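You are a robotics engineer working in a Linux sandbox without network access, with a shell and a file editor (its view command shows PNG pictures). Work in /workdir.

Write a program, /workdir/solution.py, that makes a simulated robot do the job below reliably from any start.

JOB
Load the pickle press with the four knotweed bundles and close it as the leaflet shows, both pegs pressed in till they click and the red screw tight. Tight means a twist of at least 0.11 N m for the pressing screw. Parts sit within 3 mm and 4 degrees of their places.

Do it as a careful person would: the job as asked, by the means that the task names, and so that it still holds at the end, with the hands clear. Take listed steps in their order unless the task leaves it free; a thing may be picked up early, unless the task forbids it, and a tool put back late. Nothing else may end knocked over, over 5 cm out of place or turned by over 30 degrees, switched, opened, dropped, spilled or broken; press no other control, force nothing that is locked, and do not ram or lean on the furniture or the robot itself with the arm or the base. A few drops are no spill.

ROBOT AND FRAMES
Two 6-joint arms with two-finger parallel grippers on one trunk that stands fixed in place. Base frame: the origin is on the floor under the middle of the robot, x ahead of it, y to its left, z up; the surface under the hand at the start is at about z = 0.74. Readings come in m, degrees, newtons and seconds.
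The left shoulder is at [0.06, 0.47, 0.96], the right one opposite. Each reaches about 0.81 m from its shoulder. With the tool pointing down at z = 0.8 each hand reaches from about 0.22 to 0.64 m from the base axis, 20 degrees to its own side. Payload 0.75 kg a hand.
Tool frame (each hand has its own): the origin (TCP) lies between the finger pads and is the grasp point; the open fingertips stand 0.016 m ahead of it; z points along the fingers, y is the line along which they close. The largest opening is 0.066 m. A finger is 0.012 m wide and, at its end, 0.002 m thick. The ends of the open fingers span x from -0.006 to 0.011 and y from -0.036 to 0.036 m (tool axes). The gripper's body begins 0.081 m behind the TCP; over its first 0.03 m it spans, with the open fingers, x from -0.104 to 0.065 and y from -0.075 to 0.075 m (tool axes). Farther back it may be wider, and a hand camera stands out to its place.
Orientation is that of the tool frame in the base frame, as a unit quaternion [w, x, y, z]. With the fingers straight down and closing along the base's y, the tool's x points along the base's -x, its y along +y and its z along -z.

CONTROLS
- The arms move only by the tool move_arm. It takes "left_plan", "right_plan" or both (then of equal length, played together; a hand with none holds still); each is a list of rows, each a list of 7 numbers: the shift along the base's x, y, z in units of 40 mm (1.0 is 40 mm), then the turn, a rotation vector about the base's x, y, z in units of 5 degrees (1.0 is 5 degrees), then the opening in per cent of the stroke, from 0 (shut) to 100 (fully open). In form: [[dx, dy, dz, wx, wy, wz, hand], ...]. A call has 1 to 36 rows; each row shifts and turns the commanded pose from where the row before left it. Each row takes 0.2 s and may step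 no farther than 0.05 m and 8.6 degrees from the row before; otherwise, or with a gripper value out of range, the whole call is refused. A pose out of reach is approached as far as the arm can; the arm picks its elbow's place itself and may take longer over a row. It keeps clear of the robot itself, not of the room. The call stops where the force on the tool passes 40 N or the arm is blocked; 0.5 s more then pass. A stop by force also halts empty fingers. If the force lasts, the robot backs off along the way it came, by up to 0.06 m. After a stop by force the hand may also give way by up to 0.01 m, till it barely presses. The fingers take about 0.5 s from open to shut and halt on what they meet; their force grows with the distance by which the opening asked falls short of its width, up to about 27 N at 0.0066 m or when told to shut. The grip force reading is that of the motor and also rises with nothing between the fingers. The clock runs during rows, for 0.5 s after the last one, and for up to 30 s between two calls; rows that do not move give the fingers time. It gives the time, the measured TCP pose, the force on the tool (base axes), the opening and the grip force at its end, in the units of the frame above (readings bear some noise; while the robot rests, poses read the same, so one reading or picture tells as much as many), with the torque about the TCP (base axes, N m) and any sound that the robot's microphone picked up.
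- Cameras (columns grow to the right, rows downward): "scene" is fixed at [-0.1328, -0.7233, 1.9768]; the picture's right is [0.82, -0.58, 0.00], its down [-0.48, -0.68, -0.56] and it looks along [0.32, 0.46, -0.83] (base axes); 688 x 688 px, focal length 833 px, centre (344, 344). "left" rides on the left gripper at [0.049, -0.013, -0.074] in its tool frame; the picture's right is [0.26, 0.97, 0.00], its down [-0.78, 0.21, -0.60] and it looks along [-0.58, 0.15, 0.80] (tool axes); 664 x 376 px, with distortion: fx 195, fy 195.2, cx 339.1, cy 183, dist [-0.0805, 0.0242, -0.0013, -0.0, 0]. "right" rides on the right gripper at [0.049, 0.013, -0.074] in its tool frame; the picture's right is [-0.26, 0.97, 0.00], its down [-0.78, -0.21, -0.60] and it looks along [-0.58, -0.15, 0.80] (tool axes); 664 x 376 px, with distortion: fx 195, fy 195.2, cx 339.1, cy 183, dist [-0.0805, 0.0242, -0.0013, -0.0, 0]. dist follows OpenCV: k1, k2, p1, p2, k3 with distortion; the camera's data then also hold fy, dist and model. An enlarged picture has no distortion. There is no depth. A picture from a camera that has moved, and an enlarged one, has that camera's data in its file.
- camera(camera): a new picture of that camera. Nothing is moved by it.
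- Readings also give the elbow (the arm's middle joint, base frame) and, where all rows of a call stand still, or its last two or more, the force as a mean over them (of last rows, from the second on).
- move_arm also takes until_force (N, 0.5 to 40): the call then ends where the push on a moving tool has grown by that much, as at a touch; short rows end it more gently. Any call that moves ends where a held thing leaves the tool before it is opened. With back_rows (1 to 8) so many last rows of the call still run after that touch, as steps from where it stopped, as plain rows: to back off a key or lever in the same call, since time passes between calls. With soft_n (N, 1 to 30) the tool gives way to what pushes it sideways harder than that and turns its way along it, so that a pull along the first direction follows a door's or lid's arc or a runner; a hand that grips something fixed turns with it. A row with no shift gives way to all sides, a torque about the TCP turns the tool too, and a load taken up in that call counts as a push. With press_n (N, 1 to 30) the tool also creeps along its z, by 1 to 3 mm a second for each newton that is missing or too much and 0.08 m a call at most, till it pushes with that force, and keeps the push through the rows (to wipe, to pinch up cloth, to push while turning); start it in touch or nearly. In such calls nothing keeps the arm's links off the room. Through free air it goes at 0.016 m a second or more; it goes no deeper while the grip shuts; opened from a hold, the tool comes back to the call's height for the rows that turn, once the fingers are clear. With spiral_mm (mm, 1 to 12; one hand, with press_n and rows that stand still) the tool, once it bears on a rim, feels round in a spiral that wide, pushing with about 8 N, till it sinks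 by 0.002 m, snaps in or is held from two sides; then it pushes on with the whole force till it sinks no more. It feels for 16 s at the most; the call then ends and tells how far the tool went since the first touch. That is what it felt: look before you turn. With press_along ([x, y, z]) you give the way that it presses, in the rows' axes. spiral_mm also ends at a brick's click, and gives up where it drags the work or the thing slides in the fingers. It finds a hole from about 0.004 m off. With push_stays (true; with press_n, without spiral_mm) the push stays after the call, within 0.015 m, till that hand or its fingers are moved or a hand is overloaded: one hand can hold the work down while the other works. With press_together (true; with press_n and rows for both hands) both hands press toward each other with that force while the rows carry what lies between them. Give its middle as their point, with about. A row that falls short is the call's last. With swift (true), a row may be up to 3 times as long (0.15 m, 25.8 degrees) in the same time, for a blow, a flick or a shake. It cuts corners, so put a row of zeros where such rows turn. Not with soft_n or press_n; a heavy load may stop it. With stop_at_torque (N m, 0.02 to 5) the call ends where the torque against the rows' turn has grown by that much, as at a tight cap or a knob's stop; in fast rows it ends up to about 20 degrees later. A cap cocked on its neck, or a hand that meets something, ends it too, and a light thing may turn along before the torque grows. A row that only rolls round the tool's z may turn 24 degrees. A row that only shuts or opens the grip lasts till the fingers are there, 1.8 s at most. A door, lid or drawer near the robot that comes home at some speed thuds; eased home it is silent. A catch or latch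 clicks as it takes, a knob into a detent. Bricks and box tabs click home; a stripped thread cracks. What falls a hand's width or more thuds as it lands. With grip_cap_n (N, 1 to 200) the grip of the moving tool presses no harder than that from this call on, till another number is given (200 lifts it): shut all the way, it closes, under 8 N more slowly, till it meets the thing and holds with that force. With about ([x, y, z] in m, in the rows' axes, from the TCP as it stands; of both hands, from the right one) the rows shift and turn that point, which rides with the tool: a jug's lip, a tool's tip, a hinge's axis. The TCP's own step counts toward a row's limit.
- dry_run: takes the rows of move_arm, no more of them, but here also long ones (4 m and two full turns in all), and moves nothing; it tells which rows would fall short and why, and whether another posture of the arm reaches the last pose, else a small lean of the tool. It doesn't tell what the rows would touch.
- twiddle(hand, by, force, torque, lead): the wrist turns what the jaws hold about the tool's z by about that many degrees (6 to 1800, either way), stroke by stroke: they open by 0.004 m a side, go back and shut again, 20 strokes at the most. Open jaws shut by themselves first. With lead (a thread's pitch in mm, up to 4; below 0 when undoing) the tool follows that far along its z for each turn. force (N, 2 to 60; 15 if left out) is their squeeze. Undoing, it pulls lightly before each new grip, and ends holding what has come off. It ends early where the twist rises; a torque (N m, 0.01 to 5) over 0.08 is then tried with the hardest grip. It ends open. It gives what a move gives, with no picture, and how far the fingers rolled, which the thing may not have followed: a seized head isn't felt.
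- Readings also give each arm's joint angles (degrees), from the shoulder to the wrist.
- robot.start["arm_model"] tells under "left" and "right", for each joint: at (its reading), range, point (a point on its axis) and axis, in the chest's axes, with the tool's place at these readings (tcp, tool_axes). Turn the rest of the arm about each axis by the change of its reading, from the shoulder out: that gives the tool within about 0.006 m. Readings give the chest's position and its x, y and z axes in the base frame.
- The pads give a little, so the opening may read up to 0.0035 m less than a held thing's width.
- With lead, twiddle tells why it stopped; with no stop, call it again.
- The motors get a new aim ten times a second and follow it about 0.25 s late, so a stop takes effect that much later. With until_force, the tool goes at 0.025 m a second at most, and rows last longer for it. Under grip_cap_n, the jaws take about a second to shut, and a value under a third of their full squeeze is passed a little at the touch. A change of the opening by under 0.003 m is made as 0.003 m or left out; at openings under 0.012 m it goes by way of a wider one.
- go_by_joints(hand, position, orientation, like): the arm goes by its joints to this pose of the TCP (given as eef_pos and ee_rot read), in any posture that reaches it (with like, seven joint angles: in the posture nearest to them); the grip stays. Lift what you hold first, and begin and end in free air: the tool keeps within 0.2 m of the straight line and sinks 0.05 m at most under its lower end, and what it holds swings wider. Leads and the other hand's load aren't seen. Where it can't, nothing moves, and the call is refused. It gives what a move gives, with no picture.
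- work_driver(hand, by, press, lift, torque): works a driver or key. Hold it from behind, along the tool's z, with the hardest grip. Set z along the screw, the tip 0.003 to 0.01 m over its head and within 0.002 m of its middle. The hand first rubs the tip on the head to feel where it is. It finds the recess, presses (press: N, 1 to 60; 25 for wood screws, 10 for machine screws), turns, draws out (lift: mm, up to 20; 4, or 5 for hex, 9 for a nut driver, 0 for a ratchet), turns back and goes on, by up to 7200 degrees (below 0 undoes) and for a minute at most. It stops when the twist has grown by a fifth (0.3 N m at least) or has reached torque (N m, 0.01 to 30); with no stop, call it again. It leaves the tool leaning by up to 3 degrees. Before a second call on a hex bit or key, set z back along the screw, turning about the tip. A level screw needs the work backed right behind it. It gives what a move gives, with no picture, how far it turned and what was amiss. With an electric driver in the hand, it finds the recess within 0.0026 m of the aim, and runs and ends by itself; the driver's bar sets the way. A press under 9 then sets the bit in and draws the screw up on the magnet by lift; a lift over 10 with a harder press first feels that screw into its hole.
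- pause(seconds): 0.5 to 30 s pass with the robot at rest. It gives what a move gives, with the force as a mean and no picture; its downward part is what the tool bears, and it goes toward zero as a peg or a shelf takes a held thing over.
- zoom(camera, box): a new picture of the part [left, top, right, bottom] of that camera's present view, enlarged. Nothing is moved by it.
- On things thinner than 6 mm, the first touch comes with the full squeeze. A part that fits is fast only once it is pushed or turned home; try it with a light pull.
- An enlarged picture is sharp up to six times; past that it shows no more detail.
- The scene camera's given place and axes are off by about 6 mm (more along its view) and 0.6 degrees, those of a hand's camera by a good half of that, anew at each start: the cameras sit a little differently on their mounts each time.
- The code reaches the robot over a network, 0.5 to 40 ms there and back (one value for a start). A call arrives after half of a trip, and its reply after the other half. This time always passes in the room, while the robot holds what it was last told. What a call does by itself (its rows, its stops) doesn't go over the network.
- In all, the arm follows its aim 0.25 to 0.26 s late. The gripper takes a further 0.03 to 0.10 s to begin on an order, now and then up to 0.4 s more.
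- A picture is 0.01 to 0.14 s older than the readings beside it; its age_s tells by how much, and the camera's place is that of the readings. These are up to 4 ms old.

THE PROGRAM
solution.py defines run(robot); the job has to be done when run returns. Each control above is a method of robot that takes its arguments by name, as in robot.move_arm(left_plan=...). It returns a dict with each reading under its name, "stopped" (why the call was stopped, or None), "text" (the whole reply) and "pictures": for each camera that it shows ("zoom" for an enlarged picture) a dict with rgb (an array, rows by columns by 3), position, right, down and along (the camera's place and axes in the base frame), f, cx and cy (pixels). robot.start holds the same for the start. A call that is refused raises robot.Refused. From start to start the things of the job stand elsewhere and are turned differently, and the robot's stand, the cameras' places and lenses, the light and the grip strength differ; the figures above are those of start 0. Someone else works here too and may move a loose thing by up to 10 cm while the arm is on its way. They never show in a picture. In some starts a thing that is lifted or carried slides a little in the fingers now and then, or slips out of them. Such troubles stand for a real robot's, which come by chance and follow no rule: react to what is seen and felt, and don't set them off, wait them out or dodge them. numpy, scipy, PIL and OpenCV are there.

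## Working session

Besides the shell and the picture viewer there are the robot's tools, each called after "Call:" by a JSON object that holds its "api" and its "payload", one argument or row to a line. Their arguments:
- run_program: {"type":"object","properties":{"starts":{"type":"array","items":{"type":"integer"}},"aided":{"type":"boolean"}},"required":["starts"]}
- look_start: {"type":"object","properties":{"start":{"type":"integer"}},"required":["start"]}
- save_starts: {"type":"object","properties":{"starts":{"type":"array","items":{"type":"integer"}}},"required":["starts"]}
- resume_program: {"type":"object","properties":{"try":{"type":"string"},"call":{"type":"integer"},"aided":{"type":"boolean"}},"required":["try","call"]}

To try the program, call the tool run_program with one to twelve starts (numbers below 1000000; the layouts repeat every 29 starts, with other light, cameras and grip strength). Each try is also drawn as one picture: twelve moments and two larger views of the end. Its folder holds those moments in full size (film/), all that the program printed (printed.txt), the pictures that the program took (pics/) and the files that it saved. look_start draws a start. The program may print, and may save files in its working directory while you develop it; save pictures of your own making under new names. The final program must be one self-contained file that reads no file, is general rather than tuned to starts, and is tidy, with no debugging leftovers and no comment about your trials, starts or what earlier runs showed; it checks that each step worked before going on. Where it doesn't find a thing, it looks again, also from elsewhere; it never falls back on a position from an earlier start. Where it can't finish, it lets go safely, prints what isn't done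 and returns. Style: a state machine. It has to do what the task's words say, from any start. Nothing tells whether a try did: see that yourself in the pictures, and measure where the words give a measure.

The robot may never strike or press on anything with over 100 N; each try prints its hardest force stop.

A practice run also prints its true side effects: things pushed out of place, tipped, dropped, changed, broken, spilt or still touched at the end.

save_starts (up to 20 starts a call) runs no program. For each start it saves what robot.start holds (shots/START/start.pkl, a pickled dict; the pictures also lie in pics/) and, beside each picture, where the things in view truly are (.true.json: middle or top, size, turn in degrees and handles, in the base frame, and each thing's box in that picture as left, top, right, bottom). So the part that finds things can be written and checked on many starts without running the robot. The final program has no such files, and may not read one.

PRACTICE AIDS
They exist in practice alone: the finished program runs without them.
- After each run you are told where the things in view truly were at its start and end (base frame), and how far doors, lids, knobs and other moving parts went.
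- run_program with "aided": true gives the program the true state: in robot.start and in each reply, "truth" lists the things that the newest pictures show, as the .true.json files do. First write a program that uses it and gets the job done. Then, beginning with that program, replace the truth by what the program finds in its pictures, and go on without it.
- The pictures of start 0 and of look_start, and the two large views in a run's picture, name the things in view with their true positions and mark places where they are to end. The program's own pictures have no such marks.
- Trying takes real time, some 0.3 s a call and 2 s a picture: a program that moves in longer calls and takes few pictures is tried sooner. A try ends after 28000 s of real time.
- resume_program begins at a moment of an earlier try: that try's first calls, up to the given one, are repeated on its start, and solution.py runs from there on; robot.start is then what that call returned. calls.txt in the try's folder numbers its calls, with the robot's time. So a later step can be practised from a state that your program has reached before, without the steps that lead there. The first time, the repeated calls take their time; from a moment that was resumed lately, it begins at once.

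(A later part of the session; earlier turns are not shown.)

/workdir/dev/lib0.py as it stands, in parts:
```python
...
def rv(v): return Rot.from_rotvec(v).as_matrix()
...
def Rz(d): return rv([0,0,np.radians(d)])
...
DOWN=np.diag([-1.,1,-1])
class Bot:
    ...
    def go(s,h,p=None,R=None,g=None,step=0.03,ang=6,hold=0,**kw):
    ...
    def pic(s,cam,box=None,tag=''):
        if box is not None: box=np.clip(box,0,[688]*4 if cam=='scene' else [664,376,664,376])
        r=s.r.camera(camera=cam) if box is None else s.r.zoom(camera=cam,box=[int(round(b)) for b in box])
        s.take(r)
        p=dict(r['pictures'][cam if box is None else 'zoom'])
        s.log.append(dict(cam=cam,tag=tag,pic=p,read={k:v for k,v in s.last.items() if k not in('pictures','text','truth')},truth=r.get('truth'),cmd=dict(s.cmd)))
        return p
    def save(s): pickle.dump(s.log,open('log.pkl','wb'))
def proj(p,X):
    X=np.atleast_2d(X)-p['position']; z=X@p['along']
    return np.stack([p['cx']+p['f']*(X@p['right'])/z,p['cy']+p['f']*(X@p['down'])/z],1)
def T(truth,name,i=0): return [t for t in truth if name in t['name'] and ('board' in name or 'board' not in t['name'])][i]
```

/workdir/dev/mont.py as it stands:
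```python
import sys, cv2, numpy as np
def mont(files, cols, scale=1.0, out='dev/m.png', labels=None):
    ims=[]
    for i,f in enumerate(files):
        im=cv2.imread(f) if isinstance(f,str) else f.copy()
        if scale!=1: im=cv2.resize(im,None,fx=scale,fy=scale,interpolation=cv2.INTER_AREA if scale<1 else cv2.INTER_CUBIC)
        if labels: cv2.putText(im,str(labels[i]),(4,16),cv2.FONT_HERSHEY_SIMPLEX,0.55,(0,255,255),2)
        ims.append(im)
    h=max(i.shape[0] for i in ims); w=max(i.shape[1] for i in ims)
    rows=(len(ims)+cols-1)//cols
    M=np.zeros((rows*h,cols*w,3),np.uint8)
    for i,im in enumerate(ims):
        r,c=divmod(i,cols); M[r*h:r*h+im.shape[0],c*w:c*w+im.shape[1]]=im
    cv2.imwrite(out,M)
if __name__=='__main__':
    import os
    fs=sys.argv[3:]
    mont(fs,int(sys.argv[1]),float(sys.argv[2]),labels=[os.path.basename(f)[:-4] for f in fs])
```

View /workdir/dev/m.png

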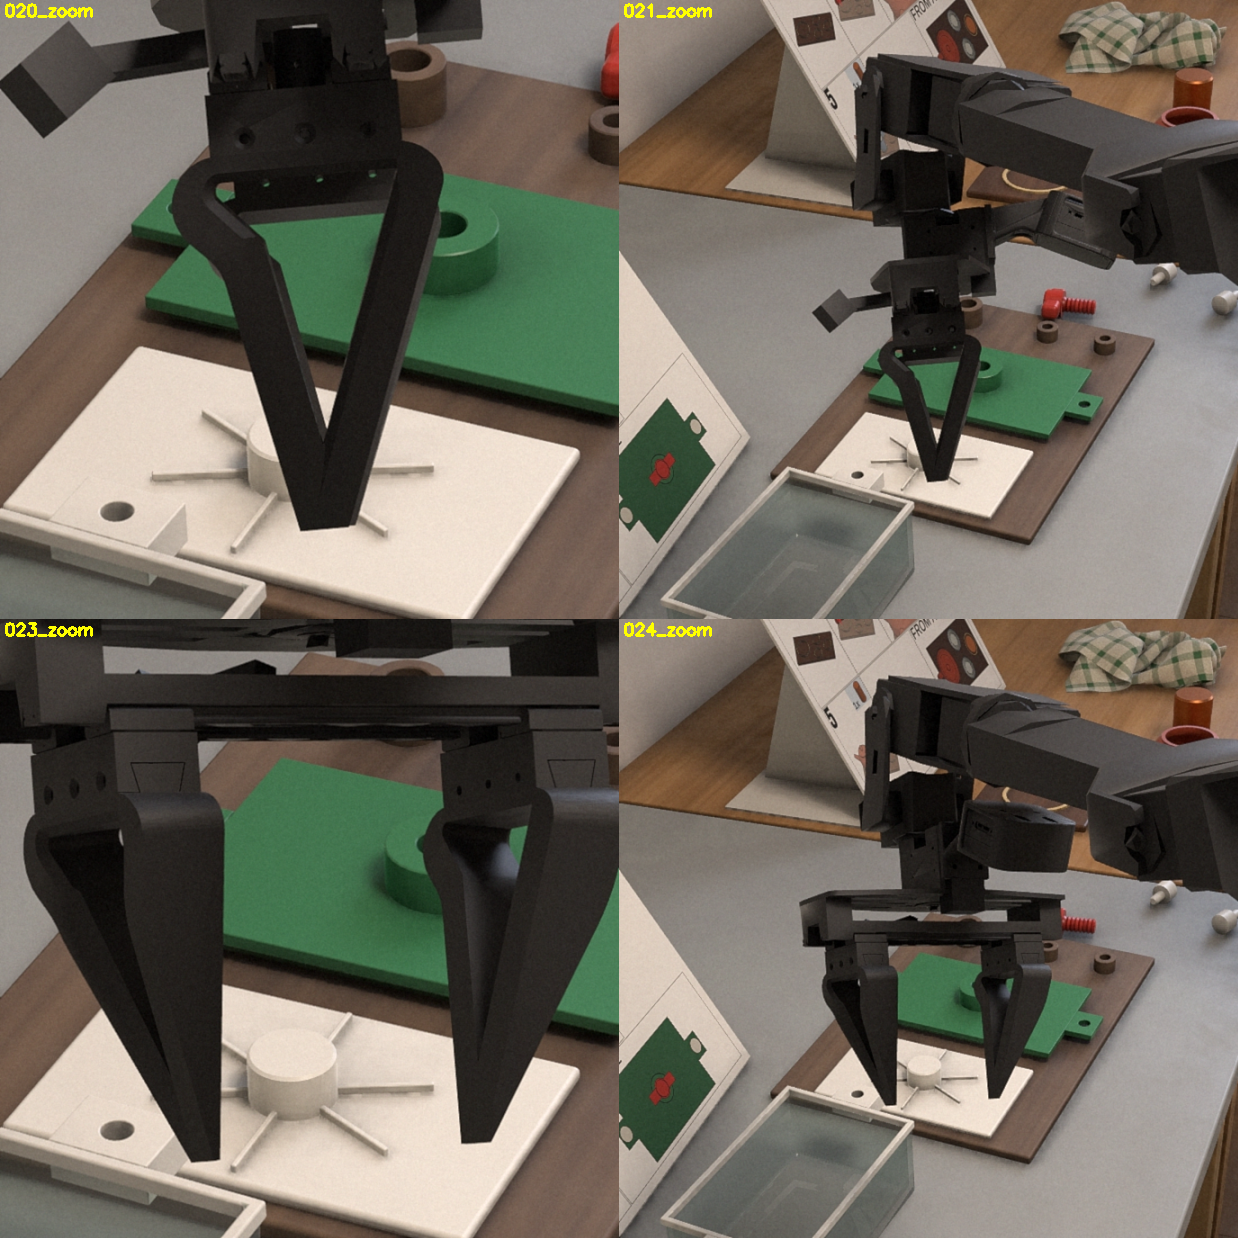

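```bash
cd /workdir; cat > dev/rect.py <<'E'
import sys; sys.path.insert(0,'/workdir/dev')
from lib0 import *
def rect(p,c,ex,ey,hx,hy,res=0.00025,grid=0.01):
    xs=np.arange(-hx,hx,res); ys=np.arange(hy,-hy,-res)
    X=c+xs[None,:,None]*ex+ys[:,None,None]*ey
    uv=proj(p,X.reshape(-1,3)).reshape(len(ys),len(xs),2).astype(np.float32)
    im=cv2.remap(p['rgb'][...,::-1],uv[...,0]-.5,uv[...,1]-.5,cv2.INTER_CUBIC)
    return im,xs,ys
def edges(prof,xs,thr=4):
    g=np.gradient(prof.astype(float),axis=0); a=np.linalg.norm(g,axis=1); o=[]
    for i in range(1,len(a)-1):
        if a[i]>thr and a[i]>=a[i-1] and a[i]>a[i+1]:
            d=.5*(a[i-1]-a[i+1])/(a[i-1]-2*a[i]+a[i+1]); o.append('%.1f%s'%(1000*(xs[i]+d*(xs[1]-xs[0])),'+' if g[i].sum()>0 else '-'))
    return ' '.join(o)
if __name__=='__main__':
    L=pickle.load(open('runs/006_start29/log.pkl','rb'))
    from mont import mont
    ims=[]
    for name,z in (('tub',.806),('grid',.754),('plate',.769),('lid',.760),('lid',.775),('screw',.753),('peg',.75),('bundle',.754)):
        e=[l for l in L if name in l['tag']][0]; t=T(L[0]['truth'],name)
        c=np.array(t['centre']); c[2]=z; R=Rz(t['yaw']); p=e['pic']
        # shift by the camera error (found on the tub)
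        c+=np.array([0.0,0.0,0])
        im,xs,ys=rect(p,c,R[:,0],R[:,1],*( (0.125,0.075) if name not in('screw','peg') else (0.06,0.06)),res=0.0003 if name not in('screw','peg') else 0.00024)
        for x in np.arange(-0.12,0.121,0.01):
            i=int((x-xs[0])/(xs[1]-xs[0])); cv2.line(im,(i,0),(i,8 if abs(x*100%5)>0.1 else 20),(0,0,255),1)
        for y in np.arange(-0.07,0.071,0.01):
            i=int((y-ys[0])/(ys[1]-ys[0])); cv2.line(im,(0,i),(8,i),(0,0,255),1)
        ims.append(im)
    mont(ims,2,1)
E
python3 dev/rect.py
```

```text
(no output)
```

View /workdir/dev/m.png

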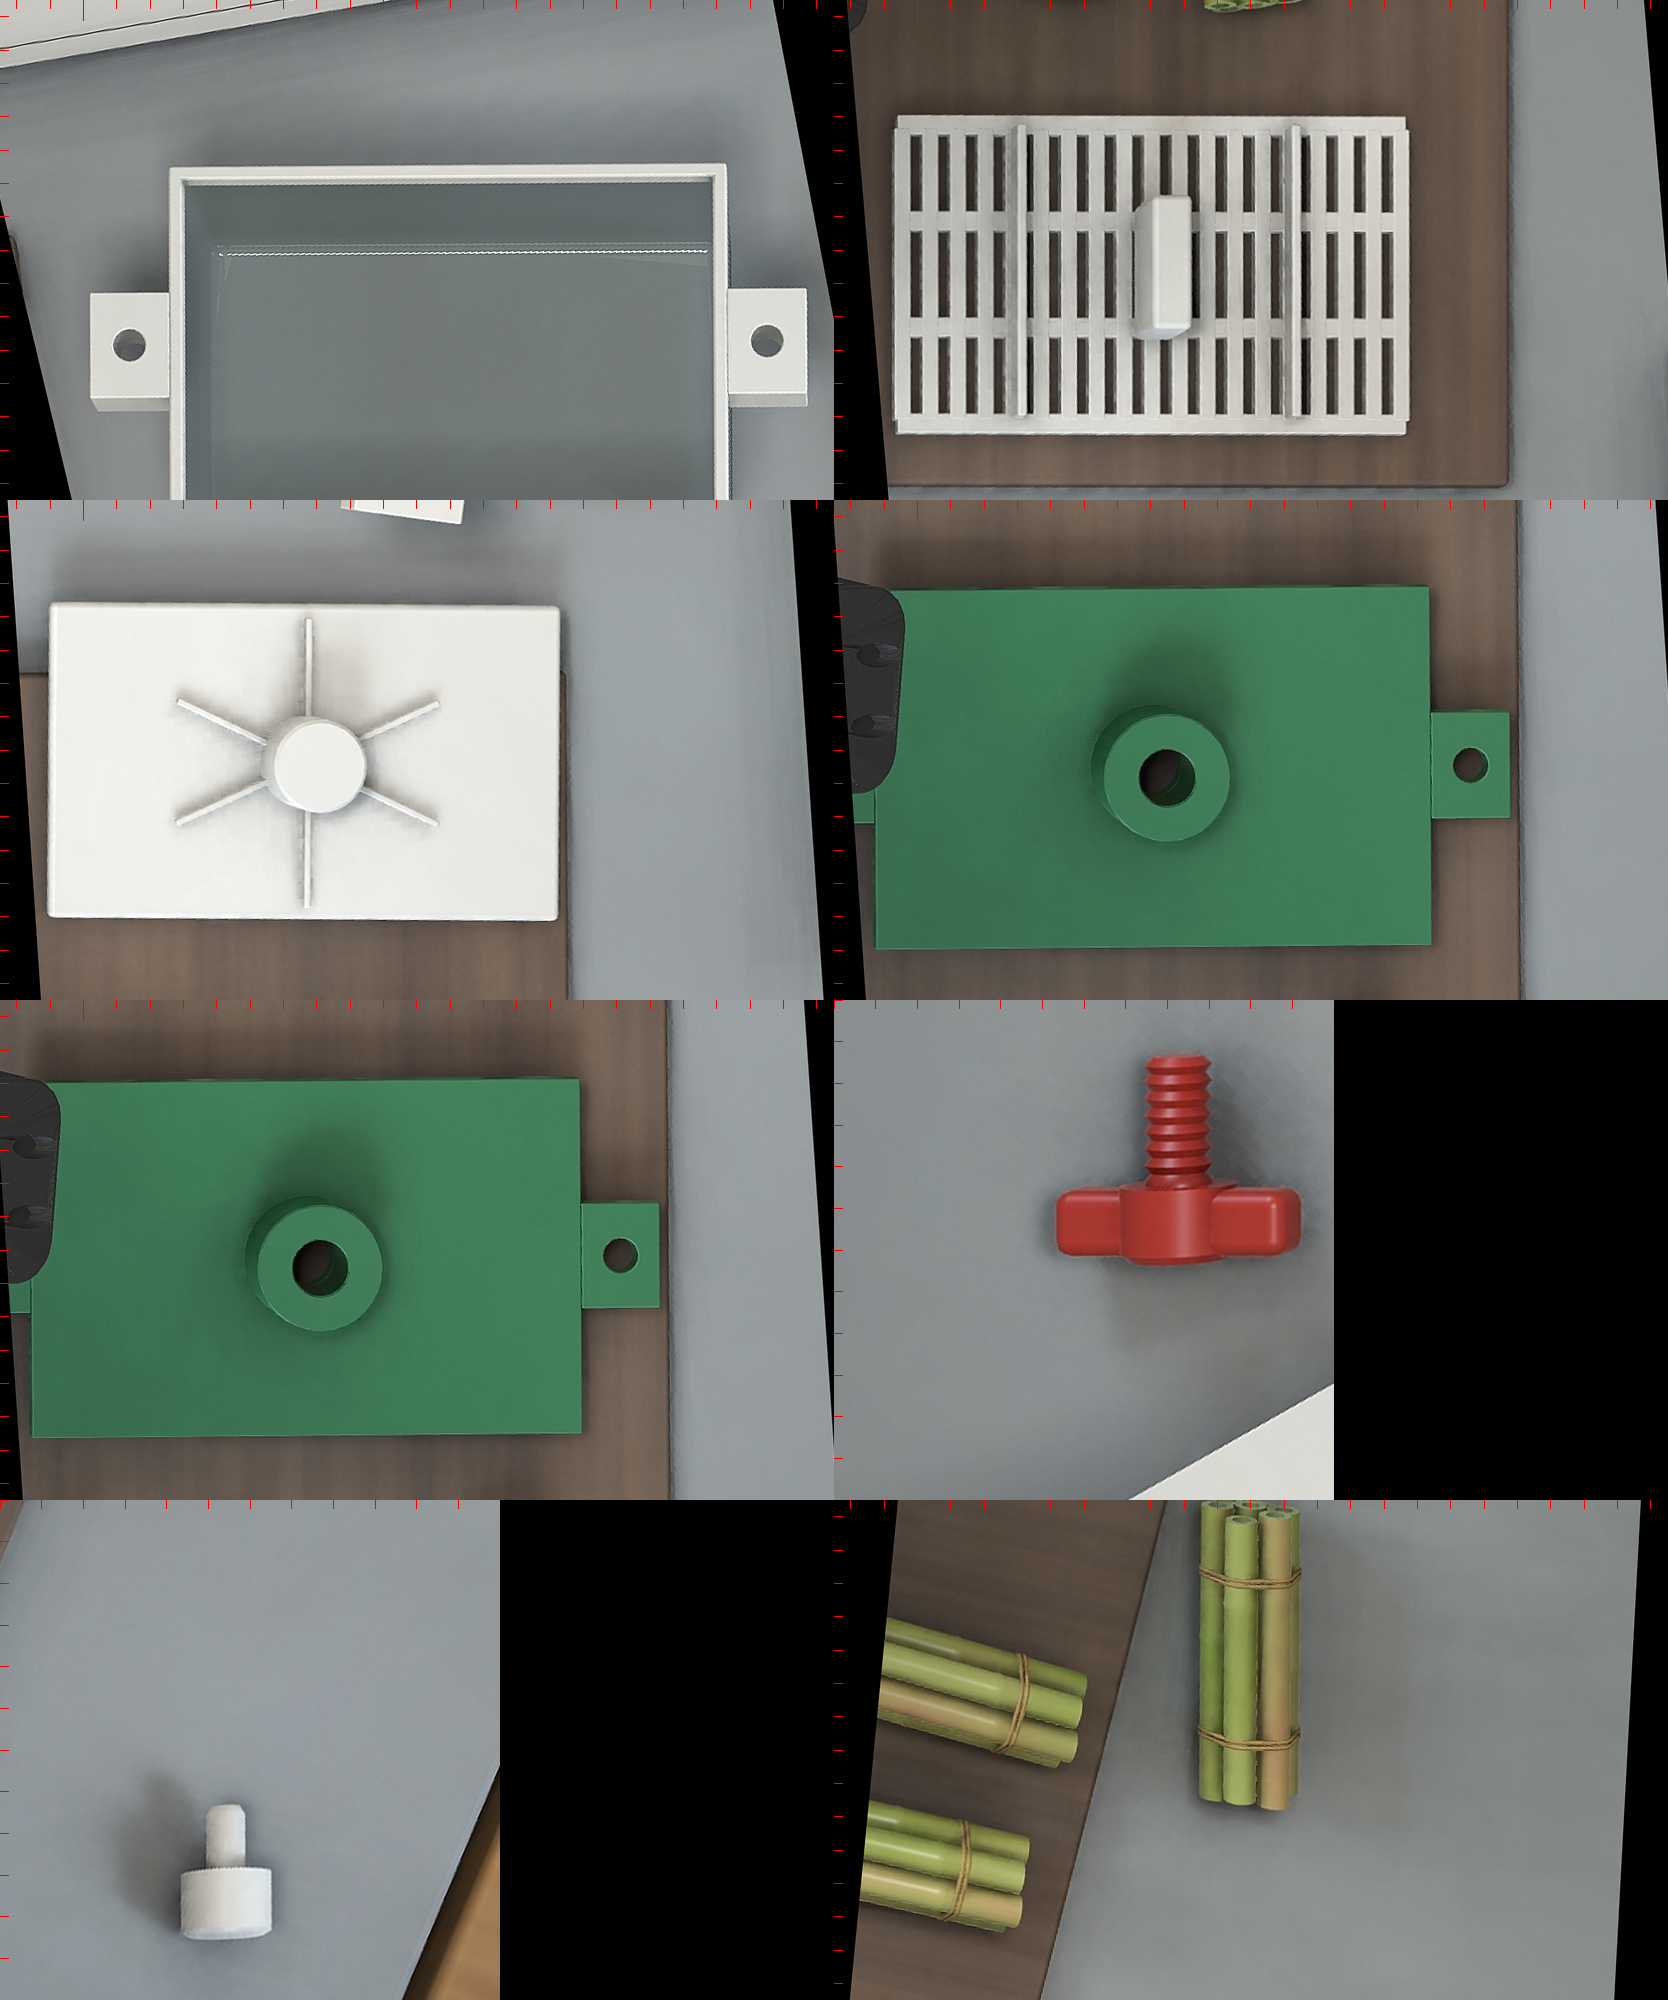

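```bash
cd /workdir
mkdir -p src; cat > src/a_geometry.py <<'E'
import cv2
import numpy as np
from scipy.spatial.transform import Rotation

MM = 0.001
UP = np.array([0.0, 0.0, 1.0])


# ---------------------------------------------------------------- poses

def unit(v):
    v = np.asarray(v, float)
    return v / max(np.linalg.norm(v), 1e-12)


def turn(vector):
    """Rotation matrix of a rotation vector in radians."""
    return cv2.Rodrigues(np.asarray(vector, float).reshape(3, 1))[0]


def about(axis, degrees):
    return turn(unit(axis) * np.radians(degrees))


def turn_vector(rot):
    return Rotation.from_matrix(rot).as_rotvec()


def pose(rot=None, at=(0.0, 0.0, 0.0)):
    out = np.eye(4)
    if rot is not None:
        out[:3, :3] = rot
    out[:3, 3] = at
    return out


def shift(x=0.0, y=0.0, z=0.0):
    return pose(at=(x, y, z))


def moved(t, by):
    return pose(t[:3, :3], t[:3, 3] + by)


def inverse(t):
    return pose(t[:3, :3].T, -t[:3, :3].T @ t[:3, 3])


def apply(t, points):
    return np.asarray(points, float) @ t[:3, :3].T + t[:3, 3]


def flat_pose(x, y, z, yaw):
    return pose(about(UP, yaw), (x, y, z))


def yaw_of(t):
    return np.degrees(np.arctan2(t[1, 0], t[0, 0]))


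def angle_between(a, b):
    return np.degrees(np.arccos(np.clip(unit(a) @ unit(b), -1.0, 1.0)))


def align(a, b):
    """The smallest rotation that takes direction a to direction b."""
    return about(np.cross(a, b) + 1e-12, angle_between(a, b))


def gap(a, b):
    """Distance (m) and angle (degrees) between two poses."""
    return (np.linalg.norm(a[:3, 3] - b[:3, 3]),
            np.degrees(np.linalg.norm(turn_vector(a[:3, :3] @ b[:3, :3].T))))


def blend(a, b, share):
    rot = turn(share * turn_vector(b[:3, :3] @ a[:3, :3].T)) @ a[:3, :3]
    return pose(rot, a[:3, 3] + share * (b[:3, 3] - a[:3, 3]))


def wrap(degrees, period=360.0):
    return (degrees + period / 2) % period - period / 2
E
cat > dev/eng0.py <<'E'
import sys; sys.path.insert(0,'/workdir/src')
from a_geometry import *
def box(x0,x1,y0,y1,z0,z1):
    return np.array([[x,y,z] for x in(x0,x1) for y in(y0,y1) for z in(z0,z1)],float)*MM
def disc(r,z,x=0,y=0,n=36):
    a=np.arange(n)*2*np.pi/n
    return np.stack([x+r*np.cos(a),y+r*np.sin(a),np.full(n,z)],1)*MM
def rod(r,z0,z1,x=0,y=0,n=36): return np.vstack([disc(r,z0,x,y,n),disc(r,z1,x,y,n)])
class Shape:
    def __init__(s,tone,solids,holes=()):
        s.tone=tone; s.solids=solids; s.holes=holes
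TONES=dict(white=(1/3,1/3,1/3),dark=(-1/3,-1/3,-1/3),green=(-1,1,0),red=(.5,-.5,0),stalk=(.1,.7,-.8),wood=(0.7,-0.5,-0.7))
class View:
    def __init__(s,pic,cam=None):
        s.rgb=pic['rgb']; s.f=pic['f']; s.c=np.array([pic['cx'],pic['cy']])-.5
        s.pose=pose(np.stack([pic['right'],pic['down'],pic['along']],1),pic['position']) if cam is None else cam
        u,_,v=np.linalg.svd(s.pose[:3,:3]); s.pose[:3,:3]=u@v
        s.h,s.w=s.rgb.shape[:2]
        s.log=np.log(cv2.GaussianBlur(s.rgb.astype(np.float32),(0,0),0.8)+12)
        s.tones={}; s.hidden=np.zeros((s.h,s.w),np.uint8)
    def tone(s,n):
        if n not in s.tones: s.tones[n]=s.log@np.float32(TONES[n])
        return s.tones[n]
    def pix(s,P): return P[...,:2]/np.maximum(P[...,2:],1e-4)*s.f+s.c
    def project(s,X): return s.pix(apply(inverse(s.pose),X))
    def hull(s,P):
        """P: camera frame vertices -> hull vertices (camera frame)"""
        near=0.008
        if P[:,2].min()<near:
            a,b=P[P[:,2]>=near],P[P[:,2]<near]
            if not len(a): return None
            t=((a[:,None,2]-near)/(a[:,None,2]-b[None,:,2]))[...,None]
            P=np.vstack([a,(a[:,None]+t*(b[None]-a[:,None])).reshape(-1,3)])
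        return P[cv2.convexHull(s.pix(P).astype(np.float32),returnPoints=False)[:,0]]
    def paint(s,mask,H):
        cv2.fillConvexPoly(mask,np.round(np.clip(s.pix(H),-1e5,1e5)*8).astype(np.int32),1,shift=3)
    def hide(s,solids,T,grow=3):
        m=np.zeros_like(s.hidden); C=inverse(s.pose)@T
        for v in solids:
            H=s.hull(apply(C,v))
            if H is not None: s.paint(m,H)
        s.hidden|=cv2.dilate(m,np.ones((2*grow+1,)*2,np.uint8))
    def along(s,H,spacing):
        uv=s.pix(H); nx=np.roll(uv,-1,0); d=nx-uv; L=np.linalg.norm(d,axis=1)+1e-9
        cum=np.concatenate([[0],np.cumsum(L)])
        at=np.arange(spacing/2,cum[-1],max(spacing,cum[-1]/4000)); i=np.searchsorted(cum,at,'right')-1
        t=(at-cum[i])/L[i]; H2=np.roll(H,-1,0)
        t3=t*H[i,2]/(t*H[i,2]+(1-t)*H2[i,2])
        P=H[i]+t3[:,None]*(H2[i]-H[i]); n=np.stack([d[:,1],-d[:,0]],1)/L[:,None]
        if ((uv+d/2-uv.mean(0))*n).sum()<0: n=-n
        return P,n[i]
    def outline(s,shape,T,spacing=4):
        C=inverse(s.pose)@T
        hulls=[H for H in (s.hull(apply(C,v)) for v in shape.solids) if H is not None]
        own=np.zeros_like(s.hidden)
        for H in hulls: s.paint(own,H)
        out=[]
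        todo=[(H,0) for H in hulls]
        for v in shape.holes:
            P=apply(C,v)
            if C[:3,2]@unit(P.mean(0))<-0.25 and P[:,2].min()>0.01: todo.append((s.hull(P),1))
        for H,hole in todo:
            P,n=s.along(H,spacing); uv=s.pix(P)
            if hole: n=-n
            ok=(uv>4).all(1)&(uv<[s.w-5,s.h-5]).all(1); P,n,uv=P[ok],n[ok],uv[ok]
            i=np.round(uv).astype(int); o=np.round(uv+2.5*n).astype(int)
            ok=s.hidden[i[:,1],i[:,0]]==0
            if not hole: ok&=own[o[:,1],o[:,0]]==0
            out.append(np.column_stack([P[ok],n[ok],np.full(ok.sum(),hole)]))
        A=np.vstack(out) if out else np.zeros((0,6))
        return A[:,:3],A[:,3:5],A[:,5]>0
    def edges(s,shape,P,n,hole,reach):
        """offset of best edge along n, strength"""
        uv=s.pix(P); R=int(np.ceil(reach))+2; k=np.arange(-R,R+1,dtype=np.float32)
        t=np.stack([-n[:,1],n[:,0]],1); prof=0
        for side in(-1,0,1):
            g=(uv[:,None]+k[None,:,None]*n[:,None]+side*t[:,None]).astype(np.float32)
            p=cv2.remap(s.tone(shape.tone),g[...,0],g[...,1],cv2.INTER_LINEAR,borderMode=cv2.BORDER_REPLICATE)
            if hole.any(): p[hole]=cv2.remap(s.tone('white'),g[hole,:,0],g[hole,:,1],cv2.INTER_LINEAR,borderMode=cv2.BORDER_REPLICATE)
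            prof=prof+p/3
        hid=cv2.remap(s.hidden,g[...,0],g[...,1],cv2.INTER_NEAREST)[:,1:-1]>0
        G=(prof[:,:-2]-prof[:,2:]); k=k[1:-1]
        peak=(G[:,1:-1]>=G[:,:-2])&(G[:,1:-1]>G[:,2:])&~hid[:,1:-1]
        sc=np.where(peak,np.sqrt(np.clip(G[:,1:-1],0,0.3))*np.exp(-.5*(k[1:-1]/(0.8*reach+1))**2),0)
        j=sc.argmax(1)+1; r=np.arange(len(j)); a,b,c=G[r,j-1],G[r,j],G[r,j+1]
        off=k[j]+np.clip(.5*(a-c)/np.minimum(a-2*b+c,-1e-9),-.5,.5)
        return off,np.where(sc.max(1)>0,b,0)
    def jac(s,P,n):
        """d(normal offset)/d(camera-frame point)"""
        z=P[:,2:]; return s.f/z*np.column_stack([n,-(n*P[:,:2]).sum(1)/z[:,0]])
def fit(items,sig=(.02,.1),reaches=(12,8,5,3,2,2),spacing=4):
    """items: (view, shape, T); one common rigid motion D (about the centre of the first T) of all the things"""
    D=np.eye(4); c=items[0][2][:3,3].copy(); W0=np.diag(1/np.r_[[sig[0]]*3,[sig[1]]*3]**2); tot=np.zeros(6)
    for reach in reaches:
        J=[];r=[];w=[]
        for v,sh,T in items:
            P,n,hole=v.outline(sh,D@T,spacing)
            if not len(P): continue
            off,st=v.edges(sh,P,n,hole,reach)
            g=v.jac(P,n)@v.pose[:3,:3].T; X=apply(v.pose,P)-c
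            J.append(np.column_stack([g,np.cross(X,g)])); r.append(off); w.append(np.clip(st/0.12,0,1)*(st>0.03))
        if not J: return D,0,0,None
        J,r,w=np.vstack(J),np.concatenate(r),np.concatenate(w); x=np.zeros(6)
        for sc in(reach,reach/2,reach/3,reach/4,reach/4):
            ww=w/(1+((r-J@x)/max(sc,.5))**2)**2/4
            Hs=J.T@(J*ww[:,None])+W0; x=np.linalg.solve(Hs,J.T@(ww*r)-W0@tot)
        tot+=x; Rm=turn(x[3:]); D=pose(Rm,c+x[:3]-Rm@c)@D; c=c+x[:3]
    e=r-J@x; good=(w>0.3)&(abs(e)<1.2)
    return D,good.mean(),np.sqrt((e[good]**2).mean()) if good.any() else 9,np.linalg.inv(Hs)
def slide(items,span):
    """best common image shift; returns pixel shift"""
    v=items[0][0]; acc=np.zeros((v.h,v.w),np.float32); S=0
    for v,sh,T in items:
        P,n,hole=v.outline(sh,T,8); P,n=P[~hole],n[~hole]
        F=cv2.GaussianBlur(v.tone(sh.tone),(0,0),2); gx,gy=cv2.Sobel(F,-1,1,0)/2,cv2.Sobel(F,-1,0,1)/2
        gx[v.hidden>0]=0; gy[v.hidden>0]=0
        m=np.hypot(gx,gy)+.08; gx,gy=np.pad(gx/m,span),np.pad(gy/m,span)
        for (x,y),(a,b) in zip(np.round(v.pix(P)).astype(int),n):
            S=S+np.maximum(-(a*gx[y:y+2*span+1,x:x+2*span+1]+b*gy[y:y+2*span+1,x:x+2*span+1]),0)**3
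    if np.isscalar(S): return np.zeros(2),0
    y,x=np.unravel_index(S.argmax(),S.shape); return np.array([x-span,y-span],float),S.max()
def draw(v,items,im=None,col=(0,0,255)):
    im=v.rgb[...,::-1].copy() if im is None else im
    for sh,T in items:
        P,n,hole=v.outline(sh,T,3)
        for x,y in np.round(v.pix(P)).astype(int): im[y,x]=col
    return im
def tub(rim=4,lug=14,hole=4.85,lw=16,w=4):
    z=66-rim
    return Shape('white',[box(-84,84,54-w,54,z,66),box(-84,84,-54,w-54,z,66),box(84-w,84,-54,54,z,66),box(-84,w-84,-54,54,z,66),box(84,108,-lw,lw,66-lug,66),box(-108,-84,-lw,lw,66-lug,66)],[disc(hole,66,x) for x in(-96,96)])
def grid(z0=2,z1=6,sx=2,p=8.35,a=13,b=19,c=42):
    return Shape('white',[box(-78,78,-48,48,z0,z1),box(-6,6,-20,20,z1,26)])
def plate(t=5,r=14,hx=78,hy=48): return Shape('white',[box(-hx,hx,-hy,hy,0,t),rod(r,t,21)])
def lid(z0=5,z1=11,r=19,hole=5.25,bh=8.5): return Shape('green',[box(-84,84,-54,54,z0,z1),box(-108,108,-16,16,z0,z1),rod(r,z1,27)],[disc(hole,z1,x) for x in(-96,96)]+[disc(bh,27)])
def peg(r=10,h=15,rs=4.5,L=31): return Shape('white',[rod(r,L-h,L),rod(rs,0,L-h)])
def screw(rs=8,h=18,r=13,wt=6,w0=1,w1=1): return Shape('red',[rod(rs,0,49-h),rod(r,49-h,49),box(-28,28,-wt,wt,49-h+w0,49-w1)])
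def board(x,y): return Shape('wood',[box(-x,x,-y,y,0,8)])
def truth_pose(t):
    R=about(UP,t['yaw'])
    if t['tilt']>45 and 'bundle' not in t['name']: R=R@about([1,0,0],t['tilt'])
    return pose(R,np.array(t['centre'])-R[:,2]*t['size'][2]/2)
E
cat > dev/shapefit.py <<'E'
import sys; sys.path.insert(0,'/workdir/dev')
from eng0 import *
import pickle, inspect
from mont import mont
Ls=[pickle.load(open(f'runs/{r}/log.pkl','rb')) for r in('006_start29','008_start11')]
def shapefit(fn,obs,free):
    par={k:v.default for k,v in inspect.signature(fn).parameters.items()}
    for it in range(6):
        rows=[];rs=[];ws=[]
        for i,(v,T) in enumerate(obs):
            sh=fn(**par); D,q,rms,_=fit([(v,sh,T)],sig=(.005,.01),reaches=(6,4,3) if it<2 else (3,2)); T=D@T; obs[i]=(v,T)
            P,n,hole=v.outline(sh,T,2); off,st=v.edges(sh,P,n,hole,6 if it<3 else 3); uv=v.pix(P)
            J=np.zeros((len(P),len(free)+6*len(obs)))
            for j,k in enumerate(free):
                P2,n2,h2=v.outline(fn(**{**par,k:par[k]+.3}),T,0.7); uv2=v.pix(P2)
                d=np.linalg.norm(uv[:,None]-uv2[None],axis=2)+5*(n@n2.T<.9); m=d.argmin(1)
                J[:,j]=((uv2[m]-uv)*n).sum(1)/.3*(d.min(1)<4)
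            g=v.jac(P,n)@v.pose[:3,:3].T; X=apply(v.pose,P)-T[:3,3]
            J[:,len(free)+6*i:len(free)+6*i+6]=np.column_stack([g,np.cross(X,g)])*np.r_[[.005]*3,[.01]*3]
            rows.append(J); rs.append(off); ws.append(np.clip(st/.12,0,1))
        J,r,w=np.vstack(rows),np.concatenate(rs),np.concatenate(ws); x=np.zeros(J.shape[1])
        for sc in (4,2,1.5,1):
            ww=w/(1+((r-J@x)/sc)**2); x=np.linalg.solve(J.T@(J*ww[:,None])+np.diag(np.r_[[1.]*len(free),[30.]*6*len(obs)]),J.T@(ww*r))
        for j,k in enumerate(free): par[k]+=x[j]
    print(fn.__name__,{k:round(float(par[k]),2) for k in free},q,rms)
    return [draw(v,[(fn(**par),T)]) for v,T in obs]
ims=[]
for name,fn,free in (('tub',tub,['rim','lug','hole','lw','w']),('grid',grid,['z0','z1']),('plate',plate,['t','hy']),('lid',lid,['z0','z1','hole','bh']),('peg',peg,['r','h','rs','L']),('screw',screw,['rs','h','r','wt','w0','w1'])):
    obs=[]
    for L in Ls:
        ts=[t for t in L[0]['truth'] if name in t['name']]
        for t,e in zip(ts,[l for l in L if name in l['tag']]):
            v=View(e['pic']); T=truth_pose(t); sh=fn()
            d,_=slide([(v,sh,T)],200); z=apply(inverse(v.pose),T[:3,3])[2]
            T=moved(T,v.pose[:3,:2]@d*z/v.f); D,q,rms,_=fit([(v,sh,T)],sig=(.005,.01)); 
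            if q>.3: obs.append((v,D@T))
    o=shapefit(fn,obs,free); ims.append(o[-1])
mont(ims,3,.9)
E
python3 dev/shapefit.py
```

```text
tub {'rim': 5.28, 'lug': 13.48, 'hole': 4.75, 'lw': 15.93, 'w': 3.95} 0.9345549738219895 0.2101827216553301
grid {'z0': 2.99, 'z1': 6.6} 0.9657701711491442 0.15574317082044875
plate {'t': 4.52, 'hy': 48.03} 0.7814207650273224 0.1281599863690523
lid {'z0': 5.41, 'z1': 11.05, 'hole': 5.11, 'bh': 8.29} 0.8219780219780219 0.4350203387968655
peg {'r': 10.06, 'h': 14.89, 'rs': 4.29, 'L': 30.69} 0.3424657534246575 0.6250125455343442
screw {'rs': 6.5, 'h': 19.2, 'r': 9.37, 'wt': 3.02, 'w0': 2.49, 'w1': 1.66} 0.7516778523489933 0.533927386103729
```

View /workdir/dev/m.png

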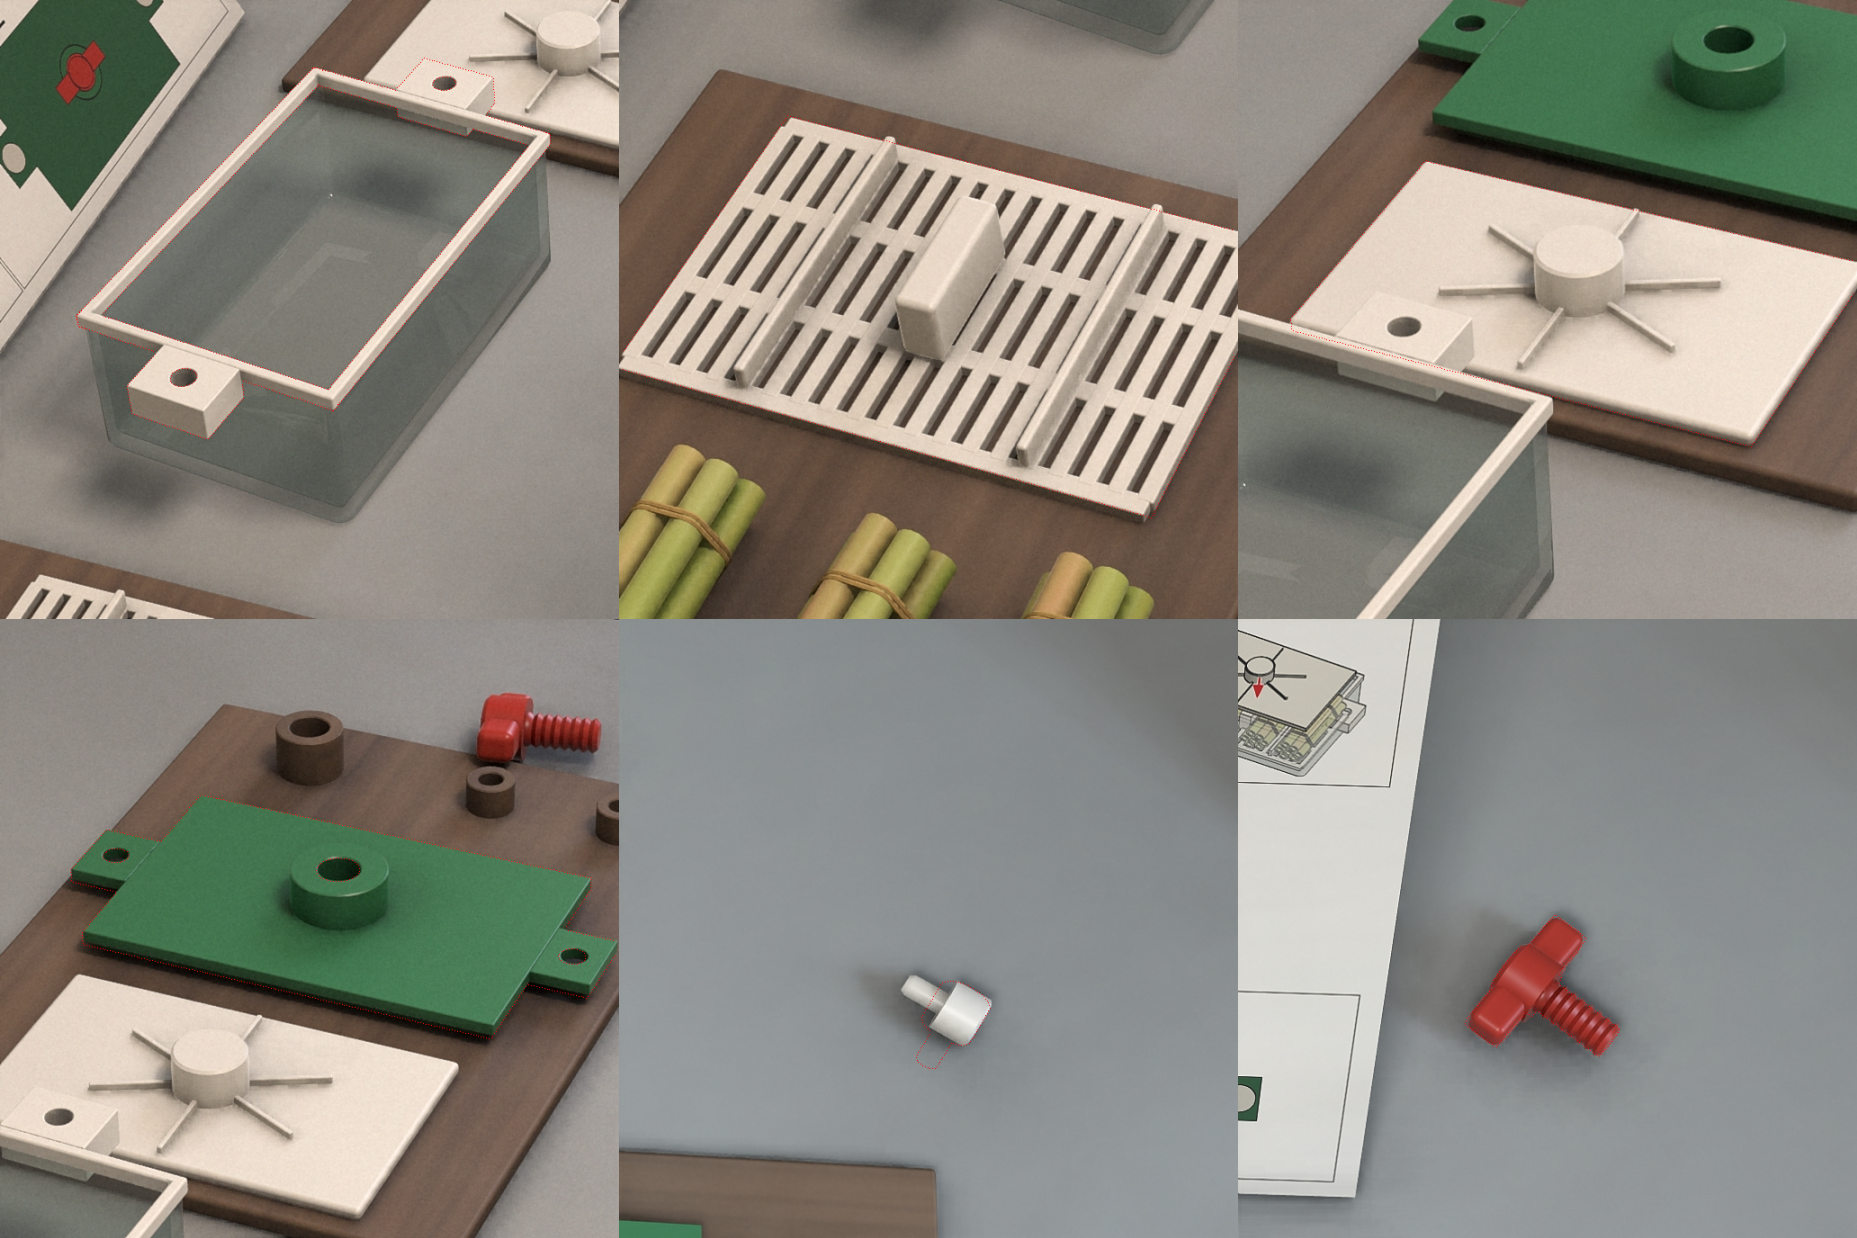

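```bash
cd /workdir; cat >> dev/lib0.py <<'E'
SH={'left':np.array([.06,.47,.96]),'right':np.array([.06,-.47,.96])}
def ik(h,p,R):
    w=p-0.2*R[:,2]-SH[h]; d=np.linalg.norm(w); az=np.arctan2(w[1],w[0])
    if d>0.59 or d<0.2: return None
    L1,L2=.306,.3; el=np.arcsin(w[2]/d); pf=el-np.arccos((d*d+L2*L2-L1*L1)/(2*d*L2))
    F=rv([0,0,az])@rv([0,-pf,0]); z=F.T@R[:,2]; x=F.T@R[:,0]
    q5=np.arccos(z[0]); q4=np.arctan2(z[1],-z[2])
    G=rv([q4,0,0])@rv([0,q5,0]); x=G.T@x
    q6=np.arctan2(x[1],-x[2])
    return np.degrees([az,pf,q4,q5,q6])
E
cat > solution.py <<'E'
import sys; sys.path.insert(0,'/workdir/dev')
from lib0 import *
def run(robot):
    b=Bot(robot); tr=b.truth; rng=np.random.default_rng(1)
    b.go('left',[0.15,0.30,1.0],DOWN); b.go('right',[0.15,-0.30,1.0],DOWN)
    b.pic('scene')
    for h,name in(('left','grid'),('right','lid')):
        c=np.array(T(tr,name)['centre']); n=0; yaw=0
        b.go(h,c+[-.1,0,.15],DOWN)
        for g in (100,0,50,100):
            b.go(h,g=g,hold=4); b.pic(h,[0,0,664,376],'fingers'); b.pic(h,[225,100,455,230],'fingers')
        base=ik(h,*b.cmd[h]); print(base,b.last[h+'_joint angles'])
        while n<40:
            y2=np.clip(yaw+rng.uniform(-70,70),-200,200)
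            lean=rng.uniform(0,45) if n%2 else 0; az=rng.uniform(0,2*np.pi)
            R=rv(np.radians(lean)*np.array([np.cos(az),np.sin(az),0]))@Rz(y2)@DOWN
            p=c+[*rng.uniform(-.07,.07,2),rng.uniform(.09,.16)]
            q=ik(h,p,R); q0=ik(h,*b.cmd[h])
            if q is None or abs(q[4])>160 or abs(q[4]-q0[4])>110 or q[3]>120 or q[3]<25 or (p-.1*R[:,0]-.1*R[:,2])[2]<.84 or p[0]-.1*R[0,0]-.1*R[0,2]>c[0]+.17: continue
            yaw=y2; n+=1
            b.go(h,p,R,hold=2); b.pic(h,[0,0,664,376],'pose')
            if n<6: print(q.round(0),b.last[h+'_joint angles'])
        # small steps
        p=c+[-.04,0,.11]; 
        if abs(yaw)>100: b.go(h,p,Rz(yaw/2)@DOWN)
        b.go(h,p,DOWN)
        for ax in range(3):
            for d in (2,2,2,2,-2,-2,-2,-2):
                p=p+np.eye(3)[ax]*d/1000; b.go(h,p,hold=1); b.pic(h,[0,0,664,376],'step')
        b.go(h,[0.15,0.30*(1 if h=='left' else -1),1.0],DOWN)
    b.save()
E
```

```text
(no output)
```

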